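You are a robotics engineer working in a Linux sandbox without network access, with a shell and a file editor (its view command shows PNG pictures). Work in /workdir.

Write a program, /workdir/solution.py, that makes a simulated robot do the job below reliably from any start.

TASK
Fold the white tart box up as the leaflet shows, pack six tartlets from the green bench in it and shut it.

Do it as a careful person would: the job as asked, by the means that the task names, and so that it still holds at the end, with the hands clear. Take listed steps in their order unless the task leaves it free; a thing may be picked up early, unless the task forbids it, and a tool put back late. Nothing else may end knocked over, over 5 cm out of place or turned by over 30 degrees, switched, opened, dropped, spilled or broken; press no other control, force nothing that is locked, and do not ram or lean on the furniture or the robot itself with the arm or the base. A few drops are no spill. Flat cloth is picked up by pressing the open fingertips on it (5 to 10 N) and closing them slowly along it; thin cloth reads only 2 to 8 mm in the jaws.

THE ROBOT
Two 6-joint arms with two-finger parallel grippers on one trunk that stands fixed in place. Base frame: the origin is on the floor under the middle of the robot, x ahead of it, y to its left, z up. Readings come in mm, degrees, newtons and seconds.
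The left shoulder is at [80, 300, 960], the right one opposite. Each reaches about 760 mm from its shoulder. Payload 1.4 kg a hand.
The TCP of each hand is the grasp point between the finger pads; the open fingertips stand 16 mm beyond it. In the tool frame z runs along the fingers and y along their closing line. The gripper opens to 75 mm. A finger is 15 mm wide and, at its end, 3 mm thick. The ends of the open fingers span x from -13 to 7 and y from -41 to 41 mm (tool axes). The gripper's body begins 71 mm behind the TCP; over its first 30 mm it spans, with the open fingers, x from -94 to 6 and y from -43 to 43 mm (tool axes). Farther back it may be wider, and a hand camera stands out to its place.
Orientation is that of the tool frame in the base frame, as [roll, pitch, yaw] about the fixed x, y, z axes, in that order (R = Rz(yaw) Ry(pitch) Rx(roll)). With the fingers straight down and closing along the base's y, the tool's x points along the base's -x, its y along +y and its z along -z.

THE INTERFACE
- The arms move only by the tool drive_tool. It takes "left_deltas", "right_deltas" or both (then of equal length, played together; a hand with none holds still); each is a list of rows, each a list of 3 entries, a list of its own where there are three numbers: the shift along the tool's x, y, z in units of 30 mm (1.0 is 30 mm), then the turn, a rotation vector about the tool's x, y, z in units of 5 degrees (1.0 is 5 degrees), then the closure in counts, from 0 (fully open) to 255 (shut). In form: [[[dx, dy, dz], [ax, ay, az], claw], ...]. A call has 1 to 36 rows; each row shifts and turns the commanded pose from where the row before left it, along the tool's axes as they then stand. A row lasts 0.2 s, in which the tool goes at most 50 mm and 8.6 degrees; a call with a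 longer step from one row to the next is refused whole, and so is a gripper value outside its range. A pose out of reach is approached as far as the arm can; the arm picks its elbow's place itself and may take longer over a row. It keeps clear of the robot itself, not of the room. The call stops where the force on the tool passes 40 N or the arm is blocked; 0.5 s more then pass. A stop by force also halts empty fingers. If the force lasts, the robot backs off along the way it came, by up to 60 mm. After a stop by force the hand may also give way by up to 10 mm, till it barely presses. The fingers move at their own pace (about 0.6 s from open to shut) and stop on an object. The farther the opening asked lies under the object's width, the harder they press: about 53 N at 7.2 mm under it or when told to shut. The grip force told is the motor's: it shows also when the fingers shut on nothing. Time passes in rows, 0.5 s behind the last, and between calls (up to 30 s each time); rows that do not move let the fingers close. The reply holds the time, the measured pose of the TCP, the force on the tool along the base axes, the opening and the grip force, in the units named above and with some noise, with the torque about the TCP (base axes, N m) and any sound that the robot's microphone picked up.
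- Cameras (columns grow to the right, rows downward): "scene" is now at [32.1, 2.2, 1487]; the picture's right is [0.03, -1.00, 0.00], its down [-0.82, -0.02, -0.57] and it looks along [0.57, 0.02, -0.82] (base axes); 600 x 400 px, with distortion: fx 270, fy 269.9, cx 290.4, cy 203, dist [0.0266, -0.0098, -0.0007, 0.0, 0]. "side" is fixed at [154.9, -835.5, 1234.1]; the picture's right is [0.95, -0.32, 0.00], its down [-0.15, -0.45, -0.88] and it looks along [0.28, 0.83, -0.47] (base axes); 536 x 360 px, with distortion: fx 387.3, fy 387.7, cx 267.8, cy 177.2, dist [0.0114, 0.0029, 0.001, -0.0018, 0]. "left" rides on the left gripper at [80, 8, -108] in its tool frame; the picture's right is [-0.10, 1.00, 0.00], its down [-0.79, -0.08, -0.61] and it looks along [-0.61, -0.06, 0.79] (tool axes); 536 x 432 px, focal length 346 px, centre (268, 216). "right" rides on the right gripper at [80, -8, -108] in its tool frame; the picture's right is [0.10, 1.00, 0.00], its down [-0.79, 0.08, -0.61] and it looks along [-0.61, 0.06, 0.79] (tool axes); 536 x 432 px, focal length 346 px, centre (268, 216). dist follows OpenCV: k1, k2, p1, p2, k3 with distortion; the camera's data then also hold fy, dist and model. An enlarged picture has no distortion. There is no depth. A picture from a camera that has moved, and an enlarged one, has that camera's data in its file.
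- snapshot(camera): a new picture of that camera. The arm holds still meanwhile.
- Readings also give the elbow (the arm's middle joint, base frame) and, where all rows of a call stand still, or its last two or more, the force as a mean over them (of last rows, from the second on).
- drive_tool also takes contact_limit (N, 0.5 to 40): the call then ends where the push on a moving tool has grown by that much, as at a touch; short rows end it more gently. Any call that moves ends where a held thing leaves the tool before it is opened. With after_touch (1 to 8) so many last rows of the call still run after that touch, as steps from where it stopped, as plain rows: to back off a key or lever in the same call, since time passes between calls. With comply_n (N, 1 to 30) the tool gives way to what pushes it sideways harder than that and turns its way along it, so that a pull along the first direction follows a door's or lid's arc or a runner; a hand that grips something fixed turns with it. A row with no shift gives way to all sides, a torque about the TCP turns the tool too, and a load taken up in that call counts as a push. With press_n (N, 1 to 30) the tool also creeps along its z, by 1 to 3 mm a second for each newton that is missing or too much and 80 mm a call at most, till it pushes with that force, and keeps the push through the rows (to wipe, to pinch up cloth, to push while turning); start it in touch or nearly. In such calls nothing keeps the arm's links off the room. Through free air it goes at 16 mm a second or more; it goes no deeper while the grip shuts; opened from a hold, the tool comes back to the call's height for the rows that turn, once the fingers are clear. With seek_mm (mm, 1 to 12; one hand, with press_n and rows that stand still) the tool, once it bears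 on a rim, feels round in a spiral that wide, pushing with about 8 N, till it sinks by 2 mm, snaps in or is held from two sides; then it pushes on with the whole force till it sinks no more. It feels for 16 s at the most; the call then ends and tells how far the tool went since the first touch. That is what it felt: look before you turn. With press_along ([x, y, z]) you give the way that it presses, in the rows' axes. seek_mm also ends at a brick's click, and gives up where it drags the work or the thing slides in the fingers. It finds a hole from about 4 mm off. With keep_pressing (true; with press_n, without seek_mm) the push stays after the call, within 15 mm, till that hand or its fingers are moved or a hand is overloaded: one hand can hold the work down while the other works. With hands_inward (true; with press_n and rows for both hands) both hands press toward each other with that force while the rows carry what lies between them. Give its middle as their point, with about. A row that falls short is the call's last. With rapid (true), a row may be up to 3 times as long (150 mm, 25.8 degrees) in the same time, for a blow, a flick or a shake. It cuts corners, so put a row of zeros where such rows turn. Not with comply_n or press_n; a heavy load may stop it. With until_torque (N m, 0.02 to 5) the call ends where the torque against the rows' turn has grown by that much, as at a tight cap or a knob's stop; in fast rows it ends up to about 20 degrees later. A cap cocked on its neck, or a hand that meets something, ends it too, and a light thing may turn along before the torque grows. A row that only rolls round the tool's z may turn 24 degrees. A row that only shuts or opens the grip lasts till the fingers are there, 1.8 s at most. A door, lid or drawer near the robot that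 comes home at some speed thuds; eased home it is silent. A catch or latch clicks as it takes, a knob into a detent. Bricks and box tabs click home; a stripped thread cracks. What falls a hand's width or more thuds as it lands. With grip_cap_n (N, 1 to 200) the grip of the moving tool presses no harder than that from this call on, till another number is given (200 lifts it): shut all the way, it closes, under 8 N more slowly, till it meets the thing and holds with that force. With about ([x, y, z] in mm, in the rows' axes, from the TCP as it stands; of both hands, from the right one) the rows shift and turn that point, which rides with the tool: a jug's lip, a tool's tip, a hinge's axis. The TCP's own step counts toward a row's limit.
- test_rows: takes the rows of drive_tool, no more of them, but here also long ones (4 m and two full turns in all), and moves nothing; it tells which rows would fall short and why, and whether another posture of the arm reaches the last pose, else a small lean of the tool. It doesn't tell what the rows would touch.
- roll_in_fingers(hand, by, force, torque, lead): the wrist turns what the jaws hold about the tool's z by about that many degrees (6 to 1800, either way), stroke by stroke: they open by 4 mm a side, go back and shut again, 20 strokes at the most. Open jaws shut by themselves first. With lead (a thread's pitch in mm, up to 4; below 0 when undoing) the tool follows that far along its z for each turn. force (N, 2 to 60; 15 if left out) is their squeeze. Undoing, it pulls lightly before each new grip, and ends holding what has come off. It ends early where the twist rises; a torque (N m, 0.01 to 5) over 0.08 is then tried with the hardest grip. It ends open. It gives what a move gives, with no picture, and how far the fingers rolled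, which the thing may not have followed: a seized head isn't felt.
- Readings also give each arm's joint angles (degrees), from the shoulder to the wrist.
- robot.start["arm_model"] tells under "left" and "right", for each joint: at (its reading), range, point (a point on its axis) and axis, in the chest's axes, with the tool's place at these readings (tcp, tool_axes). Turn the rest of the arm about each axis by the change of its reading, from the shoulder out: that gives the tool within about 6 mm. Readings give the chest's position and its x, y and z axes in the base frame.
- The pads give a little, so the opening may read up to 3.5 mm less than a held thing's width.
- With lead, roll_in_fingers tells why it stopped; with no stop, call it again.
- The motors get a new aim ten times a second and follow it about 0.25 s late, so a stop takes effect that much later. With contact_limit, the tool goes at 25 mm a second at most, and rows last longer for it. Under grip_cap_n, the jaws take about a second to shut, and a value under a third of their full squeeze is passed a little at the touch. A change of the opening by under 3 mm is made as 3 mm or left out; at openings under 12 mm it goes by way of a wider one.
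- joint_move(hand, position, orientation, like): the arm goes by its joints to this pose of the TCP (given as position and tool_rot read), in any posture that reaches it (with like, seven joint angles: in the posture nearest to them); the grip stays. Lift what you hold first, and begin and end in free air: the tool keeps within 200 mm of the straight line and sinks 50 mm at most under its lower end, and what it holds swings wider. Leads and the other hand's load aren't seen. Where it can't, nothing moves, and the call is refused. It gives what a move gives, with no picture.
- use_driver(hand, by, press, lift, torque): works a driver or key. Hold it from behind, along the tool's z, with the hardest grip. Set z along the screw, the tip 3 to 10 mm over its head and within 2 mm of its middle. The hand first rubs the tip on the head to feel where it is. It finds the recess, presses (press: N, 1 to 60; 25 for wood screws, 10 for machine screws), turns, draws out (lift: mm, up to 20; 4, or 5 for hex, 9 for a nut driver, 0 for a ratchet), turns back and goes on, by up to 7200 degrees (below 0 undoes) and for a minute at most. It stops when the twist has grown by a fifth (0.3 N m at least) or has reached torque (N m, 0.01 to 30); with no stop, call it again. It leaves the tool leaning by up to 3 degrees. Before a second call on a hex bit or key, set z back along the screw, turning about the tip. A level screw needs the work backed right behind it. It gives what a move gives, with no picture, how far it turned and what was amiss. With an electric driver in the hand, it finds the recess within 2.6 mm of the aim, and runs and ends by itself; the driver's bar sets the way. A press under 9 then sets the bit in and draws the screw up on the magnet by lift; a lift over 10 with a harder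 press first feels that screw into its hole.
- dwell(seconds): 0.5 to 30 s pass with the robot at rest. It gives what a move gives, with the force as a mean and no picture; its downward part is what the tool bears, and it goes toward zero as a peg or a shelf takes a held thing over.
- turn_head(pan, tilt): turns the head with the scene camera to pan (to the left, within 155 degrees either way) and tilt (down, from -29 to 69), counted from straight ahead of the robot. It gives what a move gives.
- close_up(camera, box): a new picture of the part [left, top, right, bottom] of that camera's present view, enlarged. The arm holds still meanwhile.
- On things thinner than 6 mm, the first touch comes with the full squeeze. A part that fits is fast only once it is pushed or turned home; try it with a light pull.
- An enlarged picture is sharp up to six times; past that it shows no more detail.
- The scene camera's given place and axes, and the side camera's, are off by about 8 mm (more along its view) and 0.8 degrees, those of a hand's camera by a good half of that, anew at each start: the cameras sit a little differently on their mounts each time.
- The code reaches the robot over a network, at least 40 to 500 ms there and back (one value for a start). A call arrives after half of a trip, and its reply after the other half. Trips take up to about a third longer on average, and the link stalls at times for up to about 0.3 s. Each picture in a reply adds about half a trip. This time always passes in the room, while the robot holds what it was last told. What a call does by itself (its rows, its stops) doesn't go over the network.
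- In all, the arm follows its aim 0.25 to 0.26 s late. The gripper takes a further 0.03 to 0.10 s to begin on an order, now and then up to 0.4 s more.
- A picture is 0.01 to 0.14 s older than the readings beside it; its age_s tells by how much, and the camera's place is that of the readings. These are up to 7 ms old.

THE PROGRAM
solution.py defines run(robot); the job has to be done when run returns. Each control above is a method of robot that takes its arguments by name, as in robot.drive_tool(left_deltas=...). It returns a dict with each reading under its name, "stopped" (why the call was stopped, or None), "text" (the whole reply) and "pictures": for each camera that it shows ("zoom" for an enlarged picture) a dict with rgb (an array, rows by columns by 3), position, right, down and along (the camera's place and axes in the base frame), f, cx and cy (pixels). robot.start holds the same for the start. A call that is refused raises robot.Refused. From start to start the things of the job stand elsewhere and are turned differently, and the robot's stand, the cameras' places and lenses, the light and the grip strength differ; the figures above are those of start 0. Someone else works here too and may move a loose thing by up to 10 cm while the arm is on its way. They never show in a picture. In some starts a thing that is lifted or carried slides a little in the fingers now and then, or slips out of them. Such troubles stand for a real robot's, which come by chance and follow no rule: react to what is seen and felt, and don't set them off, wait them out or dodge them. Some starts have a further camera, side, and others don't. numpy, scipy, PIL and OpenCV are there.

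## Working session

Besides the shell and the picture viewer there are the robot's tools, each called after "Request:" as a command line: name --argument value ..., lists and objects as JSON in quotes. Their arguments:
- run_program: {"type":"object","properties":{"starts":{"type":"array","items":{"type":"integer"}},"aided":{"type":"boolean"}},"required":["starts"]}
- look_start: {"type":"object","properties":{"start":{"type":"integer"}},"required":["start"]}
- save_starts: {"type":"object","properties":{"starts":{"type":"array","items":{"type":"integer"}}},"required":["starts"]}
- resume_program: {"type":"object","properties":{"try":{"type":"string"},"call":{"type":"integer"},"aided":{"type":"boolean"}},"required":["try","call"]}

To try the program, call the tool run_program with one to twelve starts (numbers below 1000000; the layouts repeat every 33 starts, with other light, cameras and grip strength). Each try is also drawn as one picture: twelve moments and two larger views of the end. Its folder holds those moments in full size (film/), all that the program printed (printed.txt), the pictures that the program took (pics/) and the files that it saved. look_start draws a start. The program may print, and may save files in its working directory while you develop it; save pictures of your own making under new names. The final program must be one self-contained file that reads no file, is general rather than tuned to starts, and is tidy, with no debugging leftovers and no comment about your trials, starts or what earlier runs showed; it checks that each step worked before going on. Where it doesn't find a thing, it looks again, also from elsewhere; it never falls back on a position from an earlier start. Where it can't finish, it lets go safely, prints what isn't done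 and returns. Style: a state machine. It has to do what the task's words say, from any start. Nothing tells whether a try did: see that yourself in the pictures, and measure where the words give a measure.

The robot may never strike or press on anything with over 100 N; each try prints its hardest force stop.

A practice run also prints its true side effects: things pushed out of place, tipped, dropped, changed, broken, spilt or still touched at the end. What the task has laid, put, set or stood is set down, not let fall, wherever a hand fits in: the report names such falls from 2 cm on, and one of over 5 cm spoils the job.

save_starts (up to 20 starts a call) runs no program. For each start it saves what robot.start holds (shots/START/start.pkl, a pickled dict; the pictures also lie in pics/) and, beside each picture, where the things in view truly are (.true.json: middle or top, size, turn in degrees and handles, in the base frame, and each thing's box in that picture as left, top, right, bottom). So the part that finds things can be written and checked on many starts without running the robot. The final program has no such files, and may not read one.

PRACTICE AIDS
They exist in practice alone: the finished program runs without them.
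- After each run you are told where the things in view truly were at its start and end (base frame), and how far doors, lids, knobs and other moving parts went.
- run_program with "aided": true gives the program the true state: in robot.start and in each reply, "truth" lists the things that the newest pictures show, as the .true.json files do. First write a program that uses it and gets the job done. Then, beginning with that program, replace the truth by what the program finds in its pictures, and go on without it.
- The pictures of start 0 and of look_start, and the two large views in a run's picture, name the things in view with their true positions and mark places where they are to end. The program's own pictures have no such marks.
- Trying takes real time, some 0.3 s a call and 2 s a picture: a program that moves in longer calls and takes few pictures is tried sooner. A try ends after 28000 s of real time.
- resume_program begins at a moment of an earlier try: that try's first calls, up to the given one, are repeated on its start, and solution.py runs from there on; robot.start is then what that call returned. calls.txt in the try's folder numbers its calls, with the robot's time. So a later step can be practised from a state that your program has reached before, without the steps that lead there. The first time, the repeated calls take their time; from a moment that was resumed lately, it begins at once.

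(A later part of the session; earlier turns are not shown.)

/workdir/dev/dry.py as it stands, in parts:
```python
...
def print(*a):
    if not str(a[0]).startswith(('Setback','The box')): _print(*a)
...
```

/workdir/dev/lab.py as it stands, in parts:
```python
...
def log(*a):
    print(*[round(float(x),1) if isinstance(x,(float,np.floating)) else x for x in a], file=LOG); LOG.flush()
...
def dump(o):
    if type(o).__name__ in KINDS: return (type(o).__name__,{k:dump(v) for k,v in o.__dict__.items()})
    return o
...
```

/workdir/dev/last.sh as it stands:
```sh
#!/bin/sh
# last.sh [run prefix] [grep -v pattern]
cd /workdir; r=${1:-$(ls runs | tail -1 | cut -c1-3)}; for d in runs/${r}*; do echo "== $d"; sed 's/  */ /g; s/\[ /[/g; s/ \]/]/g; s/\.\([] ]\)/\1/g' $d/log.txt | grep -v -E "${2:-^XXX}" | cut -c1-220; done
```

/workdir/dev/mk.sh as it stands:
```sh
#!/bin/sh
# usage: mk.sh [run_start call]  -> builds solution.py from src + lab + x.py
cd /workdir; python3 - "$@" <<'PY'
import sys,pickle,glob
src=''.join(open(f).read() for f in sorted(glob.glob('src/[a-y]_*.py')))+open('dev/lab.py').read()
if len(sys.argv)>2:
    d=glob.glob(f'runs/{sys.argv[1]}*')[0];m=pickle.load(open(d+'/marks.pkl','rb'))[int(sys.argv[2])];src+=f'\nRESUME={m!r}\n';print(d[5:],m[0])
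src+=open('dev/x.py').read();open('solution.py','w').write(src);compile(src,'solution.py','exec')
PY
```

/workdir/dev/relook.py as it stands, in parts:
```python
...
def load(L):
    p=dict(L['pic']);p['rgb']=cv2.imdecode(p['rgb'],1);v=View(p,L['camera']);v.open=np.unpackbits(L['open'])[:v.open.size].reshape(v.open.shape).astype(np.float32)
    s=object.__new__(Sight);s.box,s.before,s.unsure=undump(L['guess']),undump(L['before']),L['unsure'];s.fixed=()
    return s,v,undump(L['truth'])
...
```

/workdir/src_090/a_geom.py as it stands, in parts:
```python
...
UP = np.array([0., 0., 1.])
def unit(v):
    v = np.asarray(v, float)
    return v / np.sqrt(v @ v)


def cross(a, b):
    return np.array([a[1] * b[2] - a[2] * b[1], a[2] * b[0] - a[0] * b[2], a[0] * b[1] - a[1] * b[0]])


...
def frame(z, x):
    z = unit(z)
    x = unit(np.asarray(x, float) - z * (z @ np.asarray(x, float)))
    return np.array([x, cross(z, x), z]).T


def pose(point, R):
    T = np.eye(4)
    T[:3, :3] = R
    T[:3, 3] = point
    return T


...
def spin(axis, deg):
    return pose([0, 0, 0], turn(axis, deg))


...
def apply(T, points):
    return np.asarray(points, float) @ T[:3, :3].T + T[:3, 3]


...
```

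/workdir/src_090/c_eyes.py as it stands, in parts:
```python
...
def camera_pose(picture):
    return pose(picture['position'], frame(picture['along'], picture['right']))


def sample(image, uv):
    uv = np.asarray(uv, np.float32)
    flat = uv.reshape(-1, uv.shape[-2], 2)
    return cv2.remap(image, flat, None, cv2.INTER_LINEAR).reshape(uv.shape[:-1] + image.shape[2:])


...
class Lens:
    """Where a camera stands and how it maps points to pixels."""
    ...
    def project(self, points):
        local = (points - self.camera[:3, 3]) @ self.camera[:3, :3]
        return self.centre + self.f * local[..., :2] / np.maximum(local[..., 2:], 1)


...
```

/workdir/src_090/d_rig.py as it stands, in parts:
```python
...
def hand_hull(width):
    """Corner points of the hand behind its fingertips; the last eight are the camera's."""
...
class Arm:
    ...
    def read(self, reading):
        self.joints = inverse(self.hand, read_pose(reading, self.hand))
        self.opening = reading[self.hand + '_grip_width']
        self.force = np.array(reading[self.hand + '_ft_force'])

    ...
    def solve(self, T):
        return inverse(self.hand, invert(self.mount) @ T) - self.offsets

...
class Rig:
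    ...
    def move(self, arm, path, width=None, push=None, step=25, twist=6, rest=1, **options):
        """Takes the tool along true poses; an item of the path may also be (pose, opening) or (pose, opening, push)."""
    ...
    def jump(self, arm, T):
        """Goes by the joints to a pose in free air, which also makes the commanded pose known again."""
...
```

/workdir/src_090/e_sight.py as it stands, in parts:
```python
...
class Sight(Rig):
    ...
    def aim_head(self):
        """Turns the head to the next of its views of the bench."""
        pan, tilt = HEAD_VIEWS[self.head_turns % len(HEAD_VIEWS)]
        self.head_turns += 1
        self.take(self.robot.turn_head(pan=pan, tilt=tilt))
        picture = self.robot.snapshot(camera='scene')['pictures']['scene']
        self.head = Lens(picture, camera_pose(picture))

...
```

```bash
cd /workdir; dev/last.sh 090_start8 | tail -62; dev/last.sh 089 | tail -16
```

```text
 > picked tart-tcp [3.4 -2.3 -13.3] in box [-15 -316 10] tilt 0.0 err [0.3 0.9 0.3] w 42.5 g 2.0
 load [2 2.4 24] [5.4 -4.7 -0]
 > set tart-tcp [3 -0.1 -14.1] in box [3 -31 13] tilt 0.0 err [1.3 1 0.6] w 42.3 g 2.3
 > left tart-tcp [-0.3 -0 -74.8] in box [2 -30 13] tilt 0.0 err [3.9 2.2 -0.7] w 56.4 g 0.0
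 look534 0.34 [406 -144] 167 e [0 0 -0] wt=83(74) iw=97(105)
transfer left 24 [616.9 242.7] -5.9 [341.3 -161.4] -48.6
 sight [3.4 4.1 2.7]
 > picked tart-tcp [4.5 -2 -14.7] in box [-126 -427 10] tilt 0.0 err [-1.1 0.4 -0.5] w 43.0 g 1.8
 load [1.7 -1.6 23.2] [1.3 -5.6 -0]
 > set tart-tcp [4.5 -0.1 -14.3] in box [62 27 13] tilt 0.0 err [-0.2 -0.7 1.7] w 43.0 g 2.3
 > left tart-tcp [-0.6 0.1 -77.8] in box [61 27 13] tilt 0.0 err [4.9 -0.9 3.2] w 55.9 g 0.1
 look559 0.34 [405 -144] 167 e [1 0 -0] wt=83(74) iw=97(105)
transfer left 31 [602.6 127.1] -17.7 [469 -130] -66.4
 sight [4.4 3.3 2.2]
 > picked tart-tcp [3.5 -3.2 -12.2] in box [-138 -309 10] tilt 0.0 err [0.5 0.7 -2.3] w 41.7 g 3.5
 load [7.1 -2.8 19.1] [-5.3 -0.9 -0]
 > set tart-tcp [4.4 -3 -13.2] in box [-62 -26 13] tilt 1.0 err [2.3 1.9 2.4] w 41.7 g 2.4
 > left tart-tcp [3.7 -2.2 -68] in box [-56 -25 13] tilt 0.0 err [-0.6 0.4 -4.8] w 55.6 g 0.0
 look583 0.34 [410 -141] 168 e [0 1 -0] wt=83(74) iw=97(105)
@584 packing the six tartlets t=1542/1539
pushing the lid over (0, -12, -1) 8.8
backing the front wall (0, 0, 1) 10.0
 conf586 0.34 [410 -141] 168 e [0 1 -0] wt=83(74) iw=97(105)
 > over r tips [-2 42 70] [-2 81 30] err [-2 0 -1] F [-2 2 6] w 55.8 g 0 box[416 -133] y168 t0 bw=90 l=60
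 look603 0.32 [411 -136] 168 e [1 1 -0] wt=83(74) bw=90(90) l=63(61)
@603 lid t=1579/1583
flap at -7.8 107.7
tucking the flap in (0, 0, 1) 10.0
 > tucked l tips [-6 -63 78] err [-7 2 9] F [-0 -6 6] w 0.0 g 42 box[415 -138] y167 t0 bw=86 l=78
 > down r tips [-2 39 62] [-2 79 23] err [-1 2 7] F [3 9 15] w 56.3 g 4 box[415 -138] y167 t0 bw=86 l=78
 > pressed l tips [-10 -41 59] err [-5 4 24] F [0 -2 8] w 0.0 g 42 box[412 -127] y167 t0 bw=90 l=85
 look636 0.26 [407 -130] 167 e [1 1 0] wt=84(74) bw=50(49) l=47(49) f=59(50)
grip left ('front wall', -35, 20, 1) 6.4
 conf639 0.23 [407 -131] 167 e [1 1 0] wt=84(74) f=59(50)
 > pinch l tips [-34 -82 30] [-33 -74 30] err [2 -2 -2] F [-1 2 5] w 8.5 g 54 box[413 -126] y168 t0 
 ~moved [1 -12] drive_tool ['shut:1811', 'bring:1215', 'carry:1205']
 look649 0.26 [409 -143] 168 e [0 1 -0] wt=83(72) iw=97(106) f=59(50)
pushing the lid over (0, -12, -1) 8.8
backing the front wall (0, 0, 1) 10.0
 conf652 0.25 [409 -143] 168 e [0 1 -0] wt=83(72) iw=96(106) f=59(50)
 > over r tips [9 43 64] [11 82 25] err [2 -2 -6] F [-2 1 3] w 55.8 g 1 box[422 -133] y170 t0 bw=86 l=76
 look669 0.33 [418 -138] 170 e [1 -0 -0] wt=83(72) iw=97(106) bw=90(86) l=72(76) f=58(50)
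@669 lid t=1706/1734
flap at 0.4 81.5
tucking the flap in (0, 0, 1) 10.0
 > tucked l tips [-2 -53 74] err [-1 6 4] F [-2 0 3] w 0.0 g 41 box[422 -134] y170 t0 bw=87 l=84
 > down r tips [13 43 56] [15 82 17] err [6 -1 1] F [4 -1 5] w 55.8 g 0 box[422 -134] y170 t0 bw=89 l=84
 > pressed l tips [-7 -46 58] err [-6 4 22] F [5 -4 9] w 0.0 g 42 box[422 -134] y170 t0 bw=88 l=89
 look702 0.26 [416 -138] 170 e [-0 0 -0] wt=82(72) iw=96(106) bw=52(49) l=48(52) f=58(48)
grip right ('front wall', -35, 20, 1) 5.8
 conf705 0.23 [417 -138] 170 e [1 0 -0] wt=83(72) iw=97(106) f=58(48)
 > pinch r tips [-33 -83 33] [-33 -75 33] err [1 -1 2] F [-2 -2 6] w 8.5 g 54 box[422 -136] y170 t0 
 ~moved [-13 -7] drive_tool ['shut:1811', 'bring:1215', 'carry:1205']
 look715 0.13 [403 -159] 167 e [-1 -7 -0] fw=90(53) wt=83(44) iw=97(72) bw=51(47) f=55(48)
 look716 0.13 [403 -161] 167 e [-1 -8 -0] fw=91(53) wt=83(44) iw=97(72) bw=51(47) f=55(48)
SETBACK the box cannot be made out ['observe:1886', 'look:1079'] box[410 -148] y168 t0 
 look717 0.10 [412 -123] 167 e [7 29 -1] fw=90(53) wt=83(44) iw=97(72) bw=53(47) f=58(48)
 look718 0.13 [403 -161] 167 e [-1 -8 -0] fw=91(53) wt=83(44) iw=97(72) bw=51(47) f=55(48)
SETBACK the box cannot be made out ['observe:1886', 'look:1079'] box[410 -148] y168 t0 
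 look719 0.14 [403 -160] 167 e [-1 -7 -0] fw=91(53) wt=82(44) iw=96(72) bw=51(47) f=55(48)
 look720 0.13 [403 -161] 167 e [-1 -8 -0] fw=91(53) wt=83(44) iw=97(72) bw=51(47) f=55(48)
SETBACK the box cannot be made out ['observe:1886', 'look:1079'] box[410 -148] y168 t0 
 > left tart-tcp [-2.4 0.1 -76.3] in box [-61 -23 13] tilt 0.0 err [7.9 4.1 7.5] w 56.6 g 0.0
 look585 0.39 [409 -144] 170 e [1 0 -0] 
@586 packing the six tartlets t=1261/224
pushing the lid over (0, -12, -1) 8.8
backing the front wall (0, 0, 1) 10.0
 conf588 0.39 [408 -144] 170 e [1 0 -0] 
 > over r tips [-5 43 70] [-5 83 30] err [-4 1 -0] F [-2 3 5] w 56.6 g 0 box[421 -137] y171 t0 bw=91 l=59
 look605 0.34 [410 -140] 170 e [1 0 -0] bw=90(91) l=60(59)
@605 lid t=1288/252
flap at -9.2 112.1
tucking the flap in (0, 0, 1) 10.0
 > tucked l tips [-1 -59 67] err [-0 1 -3] F [-0 -2 4] w 0.0 g 46 box[421 -138] y171 t0 bw=85 l=72
 > down r tips [-4 41 58] [-3 81 18] err [-3 1 3] F [0 4 11] w 56.8 g 3 box[421 -138] y171 t0 bw=86 l=80
 > pressed l tips [-2 -52 46] err [0 -4 -8] F [3 -2 6] w 0.0 g 46 box[420 -136] y171 t0 bw=88 l=95
 look626 0.31 [409 -139] 170 e [2 -0 -0] bw=87(88) l=98(95)
@627 shutting the box t=1321/292
```

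```bash
cd /workdir; for n in 5 7 9; do dev/last.sh 090_start$n '^ look' | sed -n '/folding the flap/,$p' | cut -c1-150; done; ls runs/090_start5 runs/090_start5/film
```

```text
@505 folding the flap t=1088/1180
transfer right 0 [317 110.4] 107.9 [456.6 -186.9] 125.9
 sight [3.7 0.9 5.5]
 > picked tart-tcp [3.6 -1.1 -15.2] in box [144 -228 10] tilt 0.0 err [-1.3 0.6 -1.2] w 42.5 g 2.8
 load [-3 -0.2 19.8] [-1.6 2.8 -0]
 > set tart-tcp [4.6 -0.6 -12.6] in box [-58 31 13] tilt 0.0 err [-0.5 0.1 2] w 42.5 g 2.7
 > left tart-tcp [6.3 4.4 -69.6] in box [-58 31 13] tilt 0.0 err [-2.3 -5 -2.9] w 55.5 g 0.1
transfer left 31 [369.7 217.1] -15.0 [399 -173.1] -24.4
 sight [0.3 2.7 1.2]
 > picked tart-tcp [7.7 2.4 -13.8] in box [118 -345 10] tilt 0.0 err [0.4 -0.1 0.3] w 43.3 g 1.2
 load [6.7 0.5 22.4] [2.8 -0.1 -0]
 > set tart-tcp [5.4 4.8 -12.9] in box [-0 29 14] tilt 0.0 err [0.6 -1 0.5] w 43.3 g 1.6
 > left tart-tcp [2.1 7.8 -80.6] in box [-1 28 13] tilt 0.0 err [4.9 -3.7 5.3] w 56.2 g 0.0
transfer left 8 [405.7 147.5] -3.8 [355.3 -102] -63.7
 sight [0.7 3.2 1.7]
 > picked tart-tcp [6.4 2.1 -11.7] in box [67 -289 10] tilt 0.0 err [-2.1 2.1 -1.8] w 43.7 g 1.6
 load [-0.8 0.4 20.3] [0.9 0 -0]
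 > set tart-tcp [1.8 3.5 -11.2] in box [58 -30 13] tilt 1.0 err [0.6 -0.4 0.5] w 43.7 g 2.0
 > left tart-tcp [-1 3.1 -67.8] in box [58 -30 13] tilt 0.0 err [3.4 0 -4.9] w 55.9 g 0.1
transfer left 24 [449.3 216.9] -2.0 [412.7 -115.8] -69.7
 sight [1.7 3.9 1.6]
 > picked tart-tcp [5.3 1 -14.7] in box [40 -364 10] tilt 0.0 err [1 -0.5 0.6] w 41.1 g 4.2
 load [7 -0.5 22.1] [-1 -0.1 -0]
 > set tart-tcp [0.4 3.5 -14.3] in box [-3 -30 14] tilt 1.0 err [2.2 0.6 1.5] w 41.1 g 3.3
 > left tart-tcp [-3.7 1.9 -71.9] in box [-3 -30 13] tilt 0.0 err [6.4 2.2 -3.9] w 56.2 g 0.1
transfer left 16 [471.7 296.8] -0.4 [341.5 -159.5] -58.5
 sight [1.6 6.2 2.7]
 > picked tart-tcp [5.3 0.3 -14.2] in box [37 -449 10] tilt 0.0 err [0.3 -0.3 -0.8] w 43.7 g 2.1
 load [3.6 0.4 21.3] [1.1 -0.1 -0]
 > set tart-tcp [-0.2 2.6 -12.5] in box [58 31 13] tilt 1.0 err [3 0 0.2] w 43.7 g 1.7
 > left tart-tcp [-4.5 2.6 -63.5] in box [58 31 13] tilt 0.0 err [7.3 0.1 -10.7] w 56.6 g 0.0
transfer right 38 [484.9 138.3] 45.9 [473.1 -129.4] 42.4
 sight [4.3 3.2 6.2]
 > picked tart-tcp [4 1.6 -20.1] in box [-13 -294 10] tilt 0.0 err [1.4 -1.7 2] w 41.4 g 4.0
 ~moved [-12 -47] drive_tool ['pack:1768', 'transfer:1730']
 load [1.3 3.4 29.5] [6.9 11 -0]
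 ~moved [-17 -15] drive_tool ['pack:1768', 'transfer:1737', 'lower:1710']
 > set tart-tcp [2.2 1.5 -10.9] in box [-47 -107 24] tilt 68.0 err [9.6 -2.4 7.1] w 41.1 g 2.1
 > left tart-tcp [14.7 5.2 -68.8] in box [-40 -119 22] tilt 75.0 err [-0.2 -1.5 1] w 56.2 g 0.1
SETBACK no hand can bring another tartlet to the box ['pack:1769'] box[376 -211] y148 t0 
SETBACK no hand can bring another tartlet to the box ['pack:1769'] box[376 -211] y148 t0 
SETBACK no hand can bring another tartlet to the box ['pack:1769'] box[376 -211] y148 t0 
SETBACK no hand can bring another tartlet to the box ['pack:1769'] box[376 -211] y148 t0 
SETBACK no hand can bring another tartlet to the box ['pack:1769'] box[376 -211] y148 t0 
SETBACK no hand can bring another tartlet to the box ['pack:1769'] box[376 -211] y148 t0 
FAILED SystemExit('patience') ['trouble:1982']
@407 folding the flap t=970/1060
transfer right 24 [394 174.1] 54.8 [455.2 -198.5] -45.6
 sight [4.1 1.6 1.8]
 > picked tart-tcp [3.6 1.3 -14.1] in box [70 -326 10] tilt 0.0 err [1.5 -0.1 -0.2] w 42.7 g 2.2
 load [5.2 -0.7 22] [1.8 -3.9 -0]
 > set tart-tcp [4.3 -0.1 -12.4] in box [-59 32 15] tilt 0.0 err [0.2 -0.8 1.4] w 42.6 g 2.7
 > left tart-tcp [1.1 -7.8 -74.2] in box [-59 32 13] tilt 0.0 err [3.4 6.9 -0.8] w 55.6 g 0.0
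transfer right 0 [394.5 77.8] 128.5 [397.3 -186.9] 18.5
 sight [4 0.2 3.2]
 > picked tart-tcp [2.8 1.2 -12.6] in box [53 -228 10] tilt 0.0 err [-0.5 0.8 -1.6] w 41.2 g 2.9
 load [-0.4 -0.6 19.4] [0.1 -1.2 -0]
 > set tart-tcp [1.6 -0.7 -11.1] in box [-1 31 13] tilt 0.0 err [-0.2 0.1 1] w 41.0 g 2.9
 > left tart-tcp [-8.7 -0.6 -74.2] in box [-1 31 13] tilt 0.0 err [10.1 0.1 2.1] w 56.1 g 0.0
transfer left 24 [482.9 141.4] -20.6 [408.9 -129] -90.9
 sight [1.8 3.8 1.1]
 > picked tart-tcp [3.8 -1.3 -14.1] in box [-23 -309 10] tilt 0.0 err [2.5 -0 0.6] w 41.9 g 2.9
 load [7.2 -1.6 22.1] [-3.3 -2.8 -0]
 > set tart-tcp [0.7 -0.3 -15.8] in box [-3 -28 13] tilt 1.0 err [1.3 1.3 2] w 41.9 g 3.1
 > left tart-tcp [2.8 -0 -61.1] in box [-3 -28 13] tilt 0.0 err [-0.7 1 -14.7] w 55.9 g 0.0
transfer right 24 [480.3 56.8] 40.3 [339.4 -175.3] 24.0
 sight [4.3 0.5 3.2]
 > picked tart-tcp [6.1 -0.7 -9.2] in box [-39 -225 10] tilt 0.0 err [-2 0.1 -6.5] w 41.9 g 3.0
 load [1 0.2 17] [0.1 0.4 -0]
 > set tart-tcp [8.5 0.7 -7.9] in box [55 30 13] tilt 1.0 err [1.4 -1.2 1.2] w 41.9 g 3.3
 > left tart-tcp [3.2 1.4 -72.5] in box [55 30 13] tilt 0.0 err [6.7 -1.9 3.8] w 55.9 g 0.0
transfer left 24 [586.7 160.4] -14.8 [351.1 -117.4] 24.9
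 sight [4.1 3.9 2.7]
 > picked tart-tcp [4.8 -2.4 -16.9] in box [-123 -349 10] tilt 0.0 err [0.3 1 1.7] w 38.4 g 5.3
 load [7.3 -1.5 23.3] [0.2 -3.3 -0]
 > set tart-tcp [5.9 1.4 -15.2] in box [62 -35 13] tilt 1.0 err [-1.1 5.1 0.2] w 38.4 g 4.9
 > left tart-tcp [4.8 10.5 -79] in box [61 -35 13] tilt 0.0 err [0.6 -3.1 2] w 56.4 g 0.0
transfer left 38 [636.1 65.6] -22.1 [469.5 -139] -77.0
 sight [5.3 2.5 3.8]
 > picked tart-tcp [2.3 -1.4 -21.7] in box [-190 -264 10] tilt 0.0 err [3.2 0.4 6] w 42.8 g 2.3
 ~moved [-8 -21] drive_tool ['pack:1768', 'transfer:1730']
 load [13.7 -1.6 24.8] [-2.2 -4.5 -0]
 !! stopped in row 9 (left hand): the held thing left the tool; the commanded pose is now the measured one
SETBACK stopped in row 9 (left hand): the held thing left the tool; the commanded pose is now the measured one ['pack:1768', 'transfer:1737', 'lower:1
transfer right 38 [477.8 -159.6] 28.6 [462.2 -169.2] 38.0
 sight [2.7 9.5 1.7]
 ~moved [17 11] drive_tool ['pack:1768', 'transfer:1723', 'lower:1710']
 ~moved [14 -1] drive_tool ['pack:1768', 'transfer:1724']
 > picked tart-tcp [35.7 -15 -4.8] in box [-78 -49 25] tilt 75.0 err [1.6 -1.1 3.5] w 0.0 g 35.1
SETBACK the jaws did not close on the tartlet ['pack:1768', 'transfer:1727'] box[421 -166] y158 t0 
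transfer right 0 [522.6 -156.4] -92.7 [489.5 -161.7] -42.2
SETBACK the tartlet is not where it was ['pack:1768', 'transfer:1720', 'sight_tartlet:1697'] box[421 -166] y158 t0 
transfer right 0 [522.5 -156.4] -92.8 [489.5 -161.6] -42.1
SETBACK the tartlet is not where it was ['pack:1768', 'transfer:1720', 'sight_tartlet:1697'] box[421 -166] y158 t0 
transfer right 0 [522.7 -156.4] -92.8 [489.5 -161.6] -42.1
SETBACK the tartlet is not where it was ['pack:1768', 'transfer:1720', 'sight_tartlet:1697'] box[421 -166] y158 t0 
transfer right 0 [522.5 -156.3] -92.7 [489.5 -161.6] -42.1
SETBACK the tartlet is not where it was ['pack:1768', 'transfer:1720', 'sight_tartlet:1697'] box[421 -166] y158 t0 
FAILED SystemExit('patience') ['trouble:1982']
@541 folding the flap t=1187/1242
transfer left 31 [442.5 218.9] -2.0 [402.3 -181.3] -24.6
 sight [0.3 3.2 1.2]
 > picked tart-tcp [6.8 0.8 -15.5] in box [40 -372 10] tilt 0.0 err [2.8 -0.5 1.9] w 43.2 g 2.0
 load [8.8 0.5 23] [4.6 -1.1 -0]
 > set tart-tcp [4.1 3.2 -15.1] in box [-0 30 13] tilt 0.0 err [-0.2 -0.2 0] w 43.2 g 2.3
 > left tart-tcp [4.9 1.9 -61.3] in box [-0 30 13] tilt 0.0 err [-1 1.2 -15.8] w 56.2 g 0.0
transfer right 24 [423.9 138.4] 50.3 [460 -193.3] -45.1
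 sight [6.5 2.1 5.5]
 > picked tart-tcp [3.8 0.8 -13.6] in box [41 -288 10] tilt 0.0 err [-0.9 -0.3 -4.3] w 42.8 g 2.8
 load [2.2 1 18.8] [2.7 0.2 -0]
 > set tart-tcp [4.2 1.4 -9.8] in box [-59 30 14] tilt 1.0 err [0.4 0.7 2] w 42.6 g 2.1
 > left tart-tcp [3.2 -1.8 -65.4] in box [-57 33 13] tilt 0.0 err [1.4 1.1 -5.4] w 55.6 g 0.1
transfer right 0 [384.5 61.3] 108.1 [344.6 -169] 24.7
 sight [5.7 2.8 5.6]
 > picked tart-tcp [2.5 -1.3 -13.9] in box [65 -205 10] tilt 0.0 err [-1.8 3.1 -2.8] w 43.2 g 2.5
 ~moved [-3 -16] drive_tool ['pack:1768', 'transfer:1730']
 load [-3.8 0.5 18.2] [3 2.5 -0]
 > set tart-tcp [4.9 1.2 -10.2] in box [60 10 13] tilt 2.0 err [-0.6 -0.5 1.2] w 43.2 g 2.4
 > left tart-tcp [0.7 1.9 -71.6] in box [60 10 13] tilt 0.0 err [3.6 -1.2 0.7] w 56.2 g 0.0
transfer right 0 [345.4 -169.8] 4.5 [343.7 -190.4] 31.1
 sight [-0.3 -0.7 0.5]
 > picked tart-tcp [-2.4 2.1 -13] in box [60 9 13] tilt 0.0 err [2.5 0.8 1.8] w 42.0 g 2.9
 load [2.5 -0.3 22.8] [1 -0.2 -0]
 > set tart-tcp [-2.4 -0.4 -12.8] in box [59 31 16] tilt 1.0 err [0.5 0.5 2.3] w 42.0 g 2.1
 > left tart-tcp [-5.8 1.8 -75.1] in box [59 31 13] tilt 0.0 err [3.9 -1.6 -0.4] w 56.0 g 0.0
transfer left 24 [505.3 159.9] -17.5 [409.5 -139.1] -81.5
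 sight [1.7 4.3 1.7]
 > picked tart-tcp [6.4 1.3 -17.3] in box [-64 -341 10] tilt 0.0 err [1.3 0.8 3.2] w 43.6 g 1.9
 load [11.8 -0.9 22.8] [-2.3 5.8 0]
 > set tart-tcp [-0.3 2.8 -16.4] in box [-3 -28 13] tilt 0.0 err [-1.2 -1.2 0] w 43.6 g 1.1
 > left tart-tcp [1.1 3 -56.7] in box [-3 -28 13] tilt 0.0 err [-2.5 -1.3 -21.7] w 55.6 g 0.0
transfer right 31 [487.6 54.4] 39.7 [468 -146.3] 40.6
 sight [6.3 1.5 5.3]
 > picked tart-tcp [1.3 -0.4 -18.6] in box [-59 -230 10] tilt 0.0 err [2.7 0.2 1] w 43.6 g 1.9
 load [9.5 -0.1 21.5] [1.6 1.2 -0]
 > set tart-tcp [1.9 1 -15.8] in box [-59 -37 14] tilt 1.0 err [2.1 -1.4 2.8] w 43.6 g 1.6
 > left tart-tcp [1.2 3.5 -79.5] in box [-59 -36 13] tilt 0.0 err [3.5 -3.1 3.4] w 56.4 g 0.0
transfer right 31 [600.6 -56.1] 4.3 [351.1 -135.3] 129.5
 sight [7.2 -0.2 5.4]
 > picked tart-tcp [1.7 -0.7 -17] in box [-179 -143 10] tilt 0.0 err [-0.5 -0.7 -0.6] w 43.8 g 2.0
 load [-1.3 -7.1 26] [-0.4 11.5 0]
 > set tart-tcp [10.5 -4.6 -4] in box [57 -23 27] tilt 84.0 err [0.9 -1.1 5.6] w 39.2 g 3.9
 > left tart-tcp [42.3 -9.4 -66.9] in box [77 -46 13] tilt 0.0 err [-0.7 -0.5 -7.5] w 56.2 g 0.1
transfer right 43 [335.6 -115.1] 123.9 [351.1 -135.5] 109.5
 sight [-1.5 1.3 3.1]
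 !! stopped in row 6 (right hand): the held thing left the tool; the commanded pose is now the measured one
 ~moved [-9 9] drive_tool ['pack:1768', 'transfer:1724']
SETBACK stopped in row 6 (right hand): the held thing left the tool; the commanded pose is now the measured one ['pack:1768', 'transfer:1724'] box[388
transfer right 47 [326.1 -95.2] 127.6 [341.4 -116.4] 3.1
 sight [-1.1 0.8 3.7]
 ~moved [-11 13] drive_tool ['pack:1768', 'transfer:1724']
 > picked tart-tcp [36.5 -4 -14.2] in box [79 -46 12] tilt 1.0 err [-4 -2.8 -1.3] w 0.0 g 0.0
SETBACK the jaws did not close on the tartlet ['pack:1768', 'transfer:1727'] box[373 -138] y165 t0 
transfer right 43 [316.3 -74.8] 121.3 [330.5 -97] 106.9
 sight [-0.4 1.1 3.5]
 ~moved [-3 10] drive_tool ['pack:1768', 'transfer:1723', 'lower:1710']
 ~moved [1 4] drive_tool ['transfer:1723', 'lower:1711', 'settle:746']
 > picked tart-tcp [10.5 13.4 -35.3] in box [78 -46 13] tilt 21.0 err [9.2 -36.2 30.6] w 43.6 g 1.3
 ~moved [-2 -4] drive_tool ['pack:1768', 'transfer:1730']
SETBACK the tartlet slipped out ['pack:1768', 'transfer:1733'] box[370 -129] y158 t0 
transfer right 43 [319.3 -57] 113.1 [331.2 -80.1] 99.0
 sight [0 2.1 2.4]
 ~moved [1 12] drive_tool ['pack:1768', 'transfer:1723', 'lower:1710']
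 ~moved [-11 15] drive_tool ['pack:1768', 'transfer:1724']
 > picked tart-tcp [34.7 -2.1 -16.6] in box [79 -46 12] tilt 1.0 err [2.9 -3.5 1.9] w 0.0 g 19.0
SETBACK the jaws did not close on the tartlet ['pack:1768', 'transfer:1727'] box[359 -101] y156 t0 
transfer right 47 [311 -27.2] 117.4 [385 80] 69.5
 sight [0.7 2.5 3.2]
 ~moved [4 16] drive_tool ['pack:1768', 'transfer:1723', 'lower:1710']
 > picked tart-tcp [16.7 -17.6 -22.2] in box [77 -46 11] tilt 0.0 err [3 -4.2 6.2] w 0.0 g 39.7
SETBACK the jaws did not close on the tartlet ['pack:1768', 'transfer:1727'] box[365 -83] y152 t0 
FAILED SystemExit('patience') ['trouble:1982']
runs/090_start5:
calls.txt
film
film.png
log.txt
looks.pkl
marks.pkl
pics
printed.txt
settle.txt
solution.py

runs/090_start5/film:
00_0s.png
01_42s.png
02_99s.png
03_143s.png
04_206s.png
05_296s.png
06_466s.png
07_644s.png
08_799s.png
09_956s.png
10_1196s.png
11_1366s.png
```

View /workdir/runs/090_start5/film/10_1196s.png

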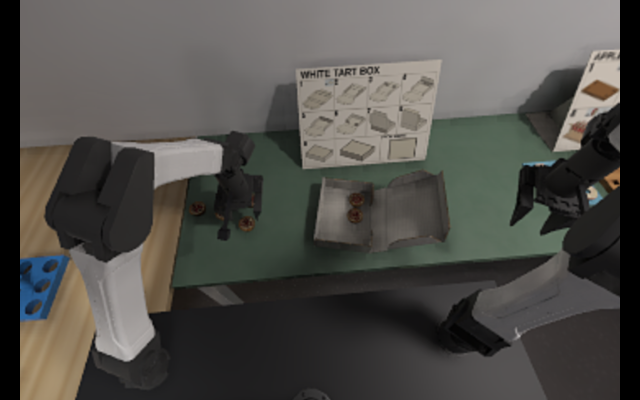

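```bash
cd /workdir; ls dev; ls runs | head -30 | tr '\n' ' '; grep -l -i "finger" dev/*.py | tr '\n' ' '
```

```text
ba.py
boxm.py
cal.py
cal2.py
dry.py
e1.py
e2.py
e3.py
e4.py
e5.py
e6.py
edges.json
exp_base.py
fitflat.py
fits.pkl
gapfit.py
gapfit2.py
kin.py
lab.py
last.sh
lib.py
mk.sh
mkr.py
mont.py
off.py
rect.npy
rect.py
relook.py
t.py
t2.py
vis.py
x.py
x0.py
002_start0 003_start0 004_start0 005_start0 005_start1 005_start7 006_start0 007_start0 008_start0 009_start0 010_start0 011_start0 012_start0 013_start0 014_start0 015_start0 016_start0 017_start0 018_start0 019_start0 020_start0 021_start0 022_start0 023_start0 024_start0 025_start0 026_start0 027_start0 028_start0 029_start0 dev/boxm.py dev/e4.py dev/e5.py dev/e6.py 
```

```bash
cd /workdir; cat > dev/x.py <<'E'
class X(Lab,Job):
    def main(s):
        s.aim_head();arm=s.right;cam=s.head.camera;c=cam[:3,3]
        for i,(target,xs) in enumerate([((400,-120,900),0),((400,-120,900),90),((400,-120,900),180)]):
            view=unit(np.array(target)-c);z=unit(cross(view,[1,0,0]));z=z*np.sign(z[1])
            T=pose(target,frame(z,view))@spin(UP,xs)
            q=arm.solve(T);log(q)
            try: s.jump(arm,T)
            except Exception as e: log(e);continue
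            s.move(arm,arm.aim,width=50,rest=4)
            uv=s.head.project(apply(arm.pose,[[x,y,z] for x in(-100,100) for y in(-60,60) for z in(-130,25)]))
            p=s.robot.close_up(camera='scene',box=np.r_[uv.min(0),uv.max(0)].tolist())['pictures']['zoom']
            pickle.dump((p,arm.pose,arm.opening),open(f'hand{i}.pkl','wb'))
E
dev/mk.sh
```

```text
(no output)
```

Request:
run_program --starts '[0]'

```text
start 0: the program ran to its end; ended at 12 s after 11 calls; force stops 0; side effects: none; picture: runs/094_start0/film.png
truly, at the start (base frame, mm): white tart box middle [441.0, -94.0, 751.0], turned 165.0 degrees; tartlet middle [388.0, 171.0, 760.0], turned -89.0 degrees; white tart box inside top [441.0, -96.0, 753.0], turned 165.0 degrees; tartlet middle [389.0, 295.0, 760.0], turned -41.0 degrees; tartlet middle [580.0, 150.0, 760.0], turned 87.0 degrees; tartlet middle [463.0, 152.0, 760.0], turned -25.0 degrees; tartlet middle [619.0, 256.0, 760.0], turned 123.0 degrees; tartlet middle [482.0, 294.0, 760.0], turned 22.0 degrees; white tart box right side middle [317.0, -60.0, 751.0], turned to 0.0 degrees (shut 90.0, open 0.0); white tart box right back ear middle [290.0, -160.0, 751.0], turned to 0.0 degrees (shut 90.0, open 0.0); white tart box right front ear middle [345.0, 41.0, 751.0], turned to -0.0 degrees (shut 90.0, open 0.0); white tart box back wall middle [414.0, -194.0, 751.0], turned to -0.0 degrees (shut 90.0, open 0.0); white tart box right lid wing middle [273.0, -261.0, 751.0], turned to 0.0 degrees (shut 90.0, open 0.0); white tart box front wall middle [468.0, 6.0, 751.0], turned to -0.0 degrees (shut 90.0, open 0.0); white tart box wall top middle [476.0, 33.0, 751.0], turned to -0.0 degrees (shut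 90.0, open 0.0); white tart box inner wall middle [483.0, 59.0, 751.0], turned to -0.0 degrees (shut 90.0, open 0.0)
truly, at the end (base frame, mm): white tart box middle [441.0, -94.0, 751.0], turned 165.0 degrees; tartlet middle [388.0, 171.0, 760.0], turned -89.0 degrees; white tart box inside top [441.0, -96.0, 753.0], turned 165.0 degrees; tartlet middle [389.0, 295.0, 760.0], turned -41.0 degrees; tartlet middle [580.0, 150.0, 760.0], turned 87.0 degrees; tartlet middle [463.0, 152.0, 760.0], turned -25.0 degrees; tartlet middle [619.0, 256.0, 760.0], turned 123.0 degrees; tartlet middle [482.0, 294.0, 760.0], turned 22.0 degrees; white tart box back wall middle [414.0, -194.0, 751.0], turned to -0.0 degrees (shut 90.0, open 0.0); white tart box right side middle [317.0, -60.0, 751.0], turned to 0.0 degrees (shut 90.0, open 0.0); white tart box right back ear middle [290.0, -160.0, 751.0], turned to 0.0 degrees (shut 90.0, open 0.0); white tart box front wall middle [468.0, 6.0, 751.0], turned to -0.0 degrees (shut 90.0, open 0.0); white tart box right front ear middle [345.0, 41.0, 751.0], turned to -0.0 degrees (shut 90.0, open 0.0); white tart box left side middle [565.0, -128.0, 751.0], turned to 0.0 degrees (shut 90.0, open 0.0); white tart box wall top middle [476.0, 33.0, 751.0], turned to -0.0 degrees (shut 90.0, open 0.0); white tart box lid middle [388.0, -289.0, 751.0], turned to -0.0 degrees (shut 90.0, open 0.0)
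truly, parts that move: white tart box right side turns from 90 (shut) to 0 (open) degrees: 0 at the start, 0 to 0 on the way, 0 at the end; white tart box right back ear turns from 90 (shut) to 0 (open) degrees: 0 at the start, 0 to 0 on the way, 0 at the end; white tart box right front ear turns from 90 (shut) to 0 (open) degrees: -0 at the start, -0 to -0 on the way, -0 at the end; white tart box back wall turns from 90 (shut) to 0 (open) degrees: -0 at the start, -0 to -0 on the way, -0 at the end; white tart box right lid wing turns from 90 (shut) to 0 (open) degrees: 0 at the start, 0 to 0 on the way, 0 at the end; white tart box front wall turns from 90 (shut) to 0 (open) degrees: -0 at the start, -0 to -0 on the way, -0 at the end; white tart box wall top turns from 90 (shut) to 0 (open) degrees: -0 at the start, -0 to -0 on the way, -0 at the end; white tart box inner wall turns from 90 (shut) to 0 (open) degrees: -0 at the start, -0 to -0 on the way, -0 at the end
```

```bash
cd /workdir; cat > dev/handpic.py <<'E'
import glob,pickle
exec(''.join(open(f).read() for f in sorted(glob.glob('/workdir/src/[a-d]_*.py'))))
out=[]
for i in range(3):
    try: p,T,w=pickle.load(open(f'runs/094_start0/hand{i}.pkl','rb'))
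    except Exception as e: print(e);continue
    L=Lens(p,camera_pose(p))
    # rectify onto the tool plane
    xs,zs=np.arange(-115,115,.5),np.arange(-140,40,.5)
    ax=1 if abs(T[:3,0]@unit(T[:3,3]-p['position']))>.7 else 0
    P=np.zeros((len(zs),len(xs),3));P[...,ax]=xs;P[...,2]=zs[:,None]
    im=sample(p['rgb'],L.project(apply(T,P)));im=(255*(im/255.)**.5).astype(np.uint8)
    for q in hand_hull(w).tolist()+[[x,s*(w/2+y),16] for x in(-13,7) for y in(0,3) for s in(1,-1)]:
        cv2.circle(im,(int((q[ax]+115)*2),int((q[2]+140)*2)),2,(255,0,0),-1)
    out.append(im)
cv2.imwrite('m.png',np.hstack(out)[...,::-1])
E
python3 dev/handpic.py; cat runs/094_start0/log.txt
```

```text
[   4.3   19.1  127.6   12.1   11.8 -100.5]
[  3.2  32.2 110.3  21.5  11.5 -15.6]
[  1.5  40.3 113.3  18.7  11.1  65.9]
```

View /workdir/m.png

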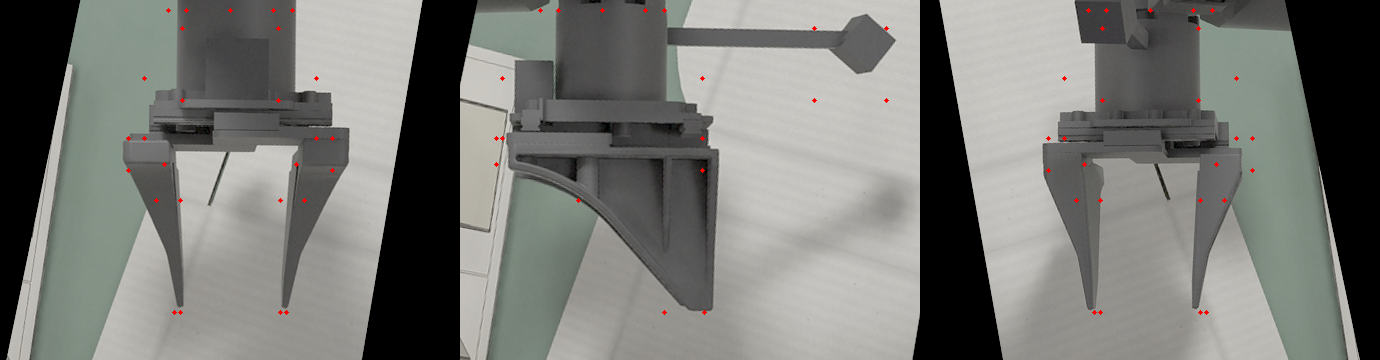

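```bash
cd /workdir; for d in runs/088* runs/090*; do echo $d; sed 's/  */ /g; s/\[ /[/g; s/ \]/]/g; s/\.\([] ]\)/\1/g' $d/log.txt | sed -n '/^prise wall top/,/^@.*inner wall/p' | grep -v '^ conf' | cut -c1-170 | head -14; done; grep -i "138\|stop" runs/090_start1/calls.txt | head
```

```text
runs/088_start6
runs/090_start1
prise wall top 0.3 (0, 15, 1) 55
 > held r tips [1 -185 -2] [1 -134 -0] err [2 -5 2] F [4 3 26] w 52.0 g 12 box[375 -208] y179 t0 iw=0
 !! stopped in row 4 (right hand): the force on the tool passed its limit at 138 N (the readings are from after the stop); the commanded pose is now the m
 ~moved [-84 -34] drive_tool ['start_inner_wall:1398', 'prise:1275']
SETBACK stopped in row 4 (right hand): the force on the tool passed its limit at 138 N (the readings are from after th ['start_inner_wall:1398', 'prise:1275'] box[291 -24
 look249 -0.14 [343 -217] 181 e [49 24 21] iw=32(0) ns=79(85) nbe=-0(11)
 look250 0.24 [295 -240] 159 e [1 1 -1] iw=2(0) nbe=-0(11)
SETBACK the box cannot be made out ['observe:1886', 'look:1079'] box[297 -242] y160 t1 iw=0
 look251 -0.17 [355 -213] 183 e [62 29 23] iw=36(0) ns=79(85) nbe=-0(11)
 look252 0.25 [295 -240] 159 e [1 1 -1] iw=2(0) nbe=-0(11)
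grip right ('far side', 0, 20, -1) 11.4
 > pinch r tips [-104 -2 30] err [2 0 -1] F [1 -0 4] w 2.0 g 51 box[295 -244] y159 t6 
 ~moved [69 22] drive_tool ['start_inner_wall:1397', 'bring:1215', 'carry:1205']
 look265 0.37 [362 -221] 179 e [0 0 0] nbe=1(8)
runs/090_start2
prise wall top 0.4 (0, 15, 1) 55
 > held r tips [6 -181 -5] [6 -136 -3] err [6 -5 -0] F [3 0 26] w 45.5 g 14 box[416 -204] y180 t0 iw=0
 > tilted r tips [6 -158 36] [6 -134 1] err [6 -2 1] F [-1 -0 19] w 42.3 g 10 box[416 -204] y180 t0 iw=51
 look236 0.42 [406 -210] 179 e [0 1 -0] iw=20(22)
@237 folding the inner wall t=503/466
runs/090_start3
prise wall top 0.6 (0, 15, 1) 55
 > held r tips [3 -184 -2] [3 -132 -0] err [4 -4 3] F [3 2 28] w 52.6 g 10 box[373 -209] y181 t0 iw=0
 > tilted r tips [3 -158 41] [3 -131 3] err [5 -2 2] F [-1 -0 19] w 46.5 g 9 box[373 -209] y181 t0 iw=49
 look301 0.41 [371 -210] 181 e [2 -0 -0] iw=20(20)
@302 folding the inner wall t=608/576
runs/090_start4
runs/090_start5
prise wall top 0.3 (0, 15, 1) 55
 > held r tips [5 -178 -4] [5 -130 -2] err [5 -2 1] F [2 1 26] w 48.1 g 9 box[375 -207] y180 t0 iw=0
 > tilted r tips [4 -155 36] [5 -130 2] err [4 -1 1] F [-1 -1 18] w 42.2 g 11 box[375 -207] y180 t0 iw=51
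 look311 0.39 [372 -208] 179 e [1 -1 0] iw=19(21)
@312 folding the inner wall t=612/573
runs/090_start7
prise wall top 0.3 (0, 15, 1) 55
 > held r tips [1 -179 -3] [1 -133 -1] err [-1 -5 1] F [2 1 22] w 45.6 g 9 box[370 -207] y179 t0 iw=0
 > tilted r tips [4 -157 36] [4 -132 2] err [2 -2 1] F [-1 -2 19] w 42.8 g 10 box[370 -208] y179 t0 iw=51
 look218 0.40 [373 -208] 179 e [1 -1 1] iw=19(21)
@219 folding the inner wall t=474/461
runs/090_start8
prise wall top 0.2 (0, 15, 1) 55
 > held r tips [1 -180 -4] [1 -138 -1] err [1 -5 1] F [2 0 25] w 42.2 g 10 box[387 -209] y185 t0 iw=0
 > tilted r tips [1 -180 -4] [1 -138 -1] err [1 -5 1] F [2 0 25] w 42.2 g 10 box[387 -209] y185 t0 iw=0
 look232 0.41 [382 -215] 185 e [0 1 0] iw=1(0)
prise wall top 0.3 (0, 15, 1) 55
 > held r tips [7 -180 -5] [7 -134 -2] err [6 -2 1] F [3 0 26] w 45.7 g 9 box[387 -207] y185 t0 iw=0
 > tilted r tips [7 -159 36] [7 -134 1] err [6 0 2] F [-0 2 22] w 43.0 g 10 box[387 -208] y185 t0 iw=53
 look246 0.41 [382 -213] 185 e [0 1 0] iw=22(23)
@247 folding the inner wall t=630/561
runs/090_start9
prise wall top 0.3 (0, 15, 1) 55
 > held r tips [7 -179 -1] [6 -133 1] err [6 -4 3] F [4 4 27] w 46.4 g 11 box[373 -207] y181 t0 iw=0
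 > tilted r tips [7 -156 39] [7 -132 3] err [6 -1 3] F [1 3 21] w 42.8 g 12 box[373 -207] y181 t0 iw=54
 look302 0.41 [379 -207] 181 e [0 -1 -0] iw=22(24)
@303 folding the inner wall t=613/557
138 251.5 s drive_tool
659 1380.7 s drive_tool
660 1381.9 s drive_tool
661 1383.1 s drive_tool
662 1384.3 s drive_tool
663 1385.7 s drive_tool
664 1386.9 s drive_tool
665 1388.3 s drive_tool
666 1389.5 s drive_tool
```

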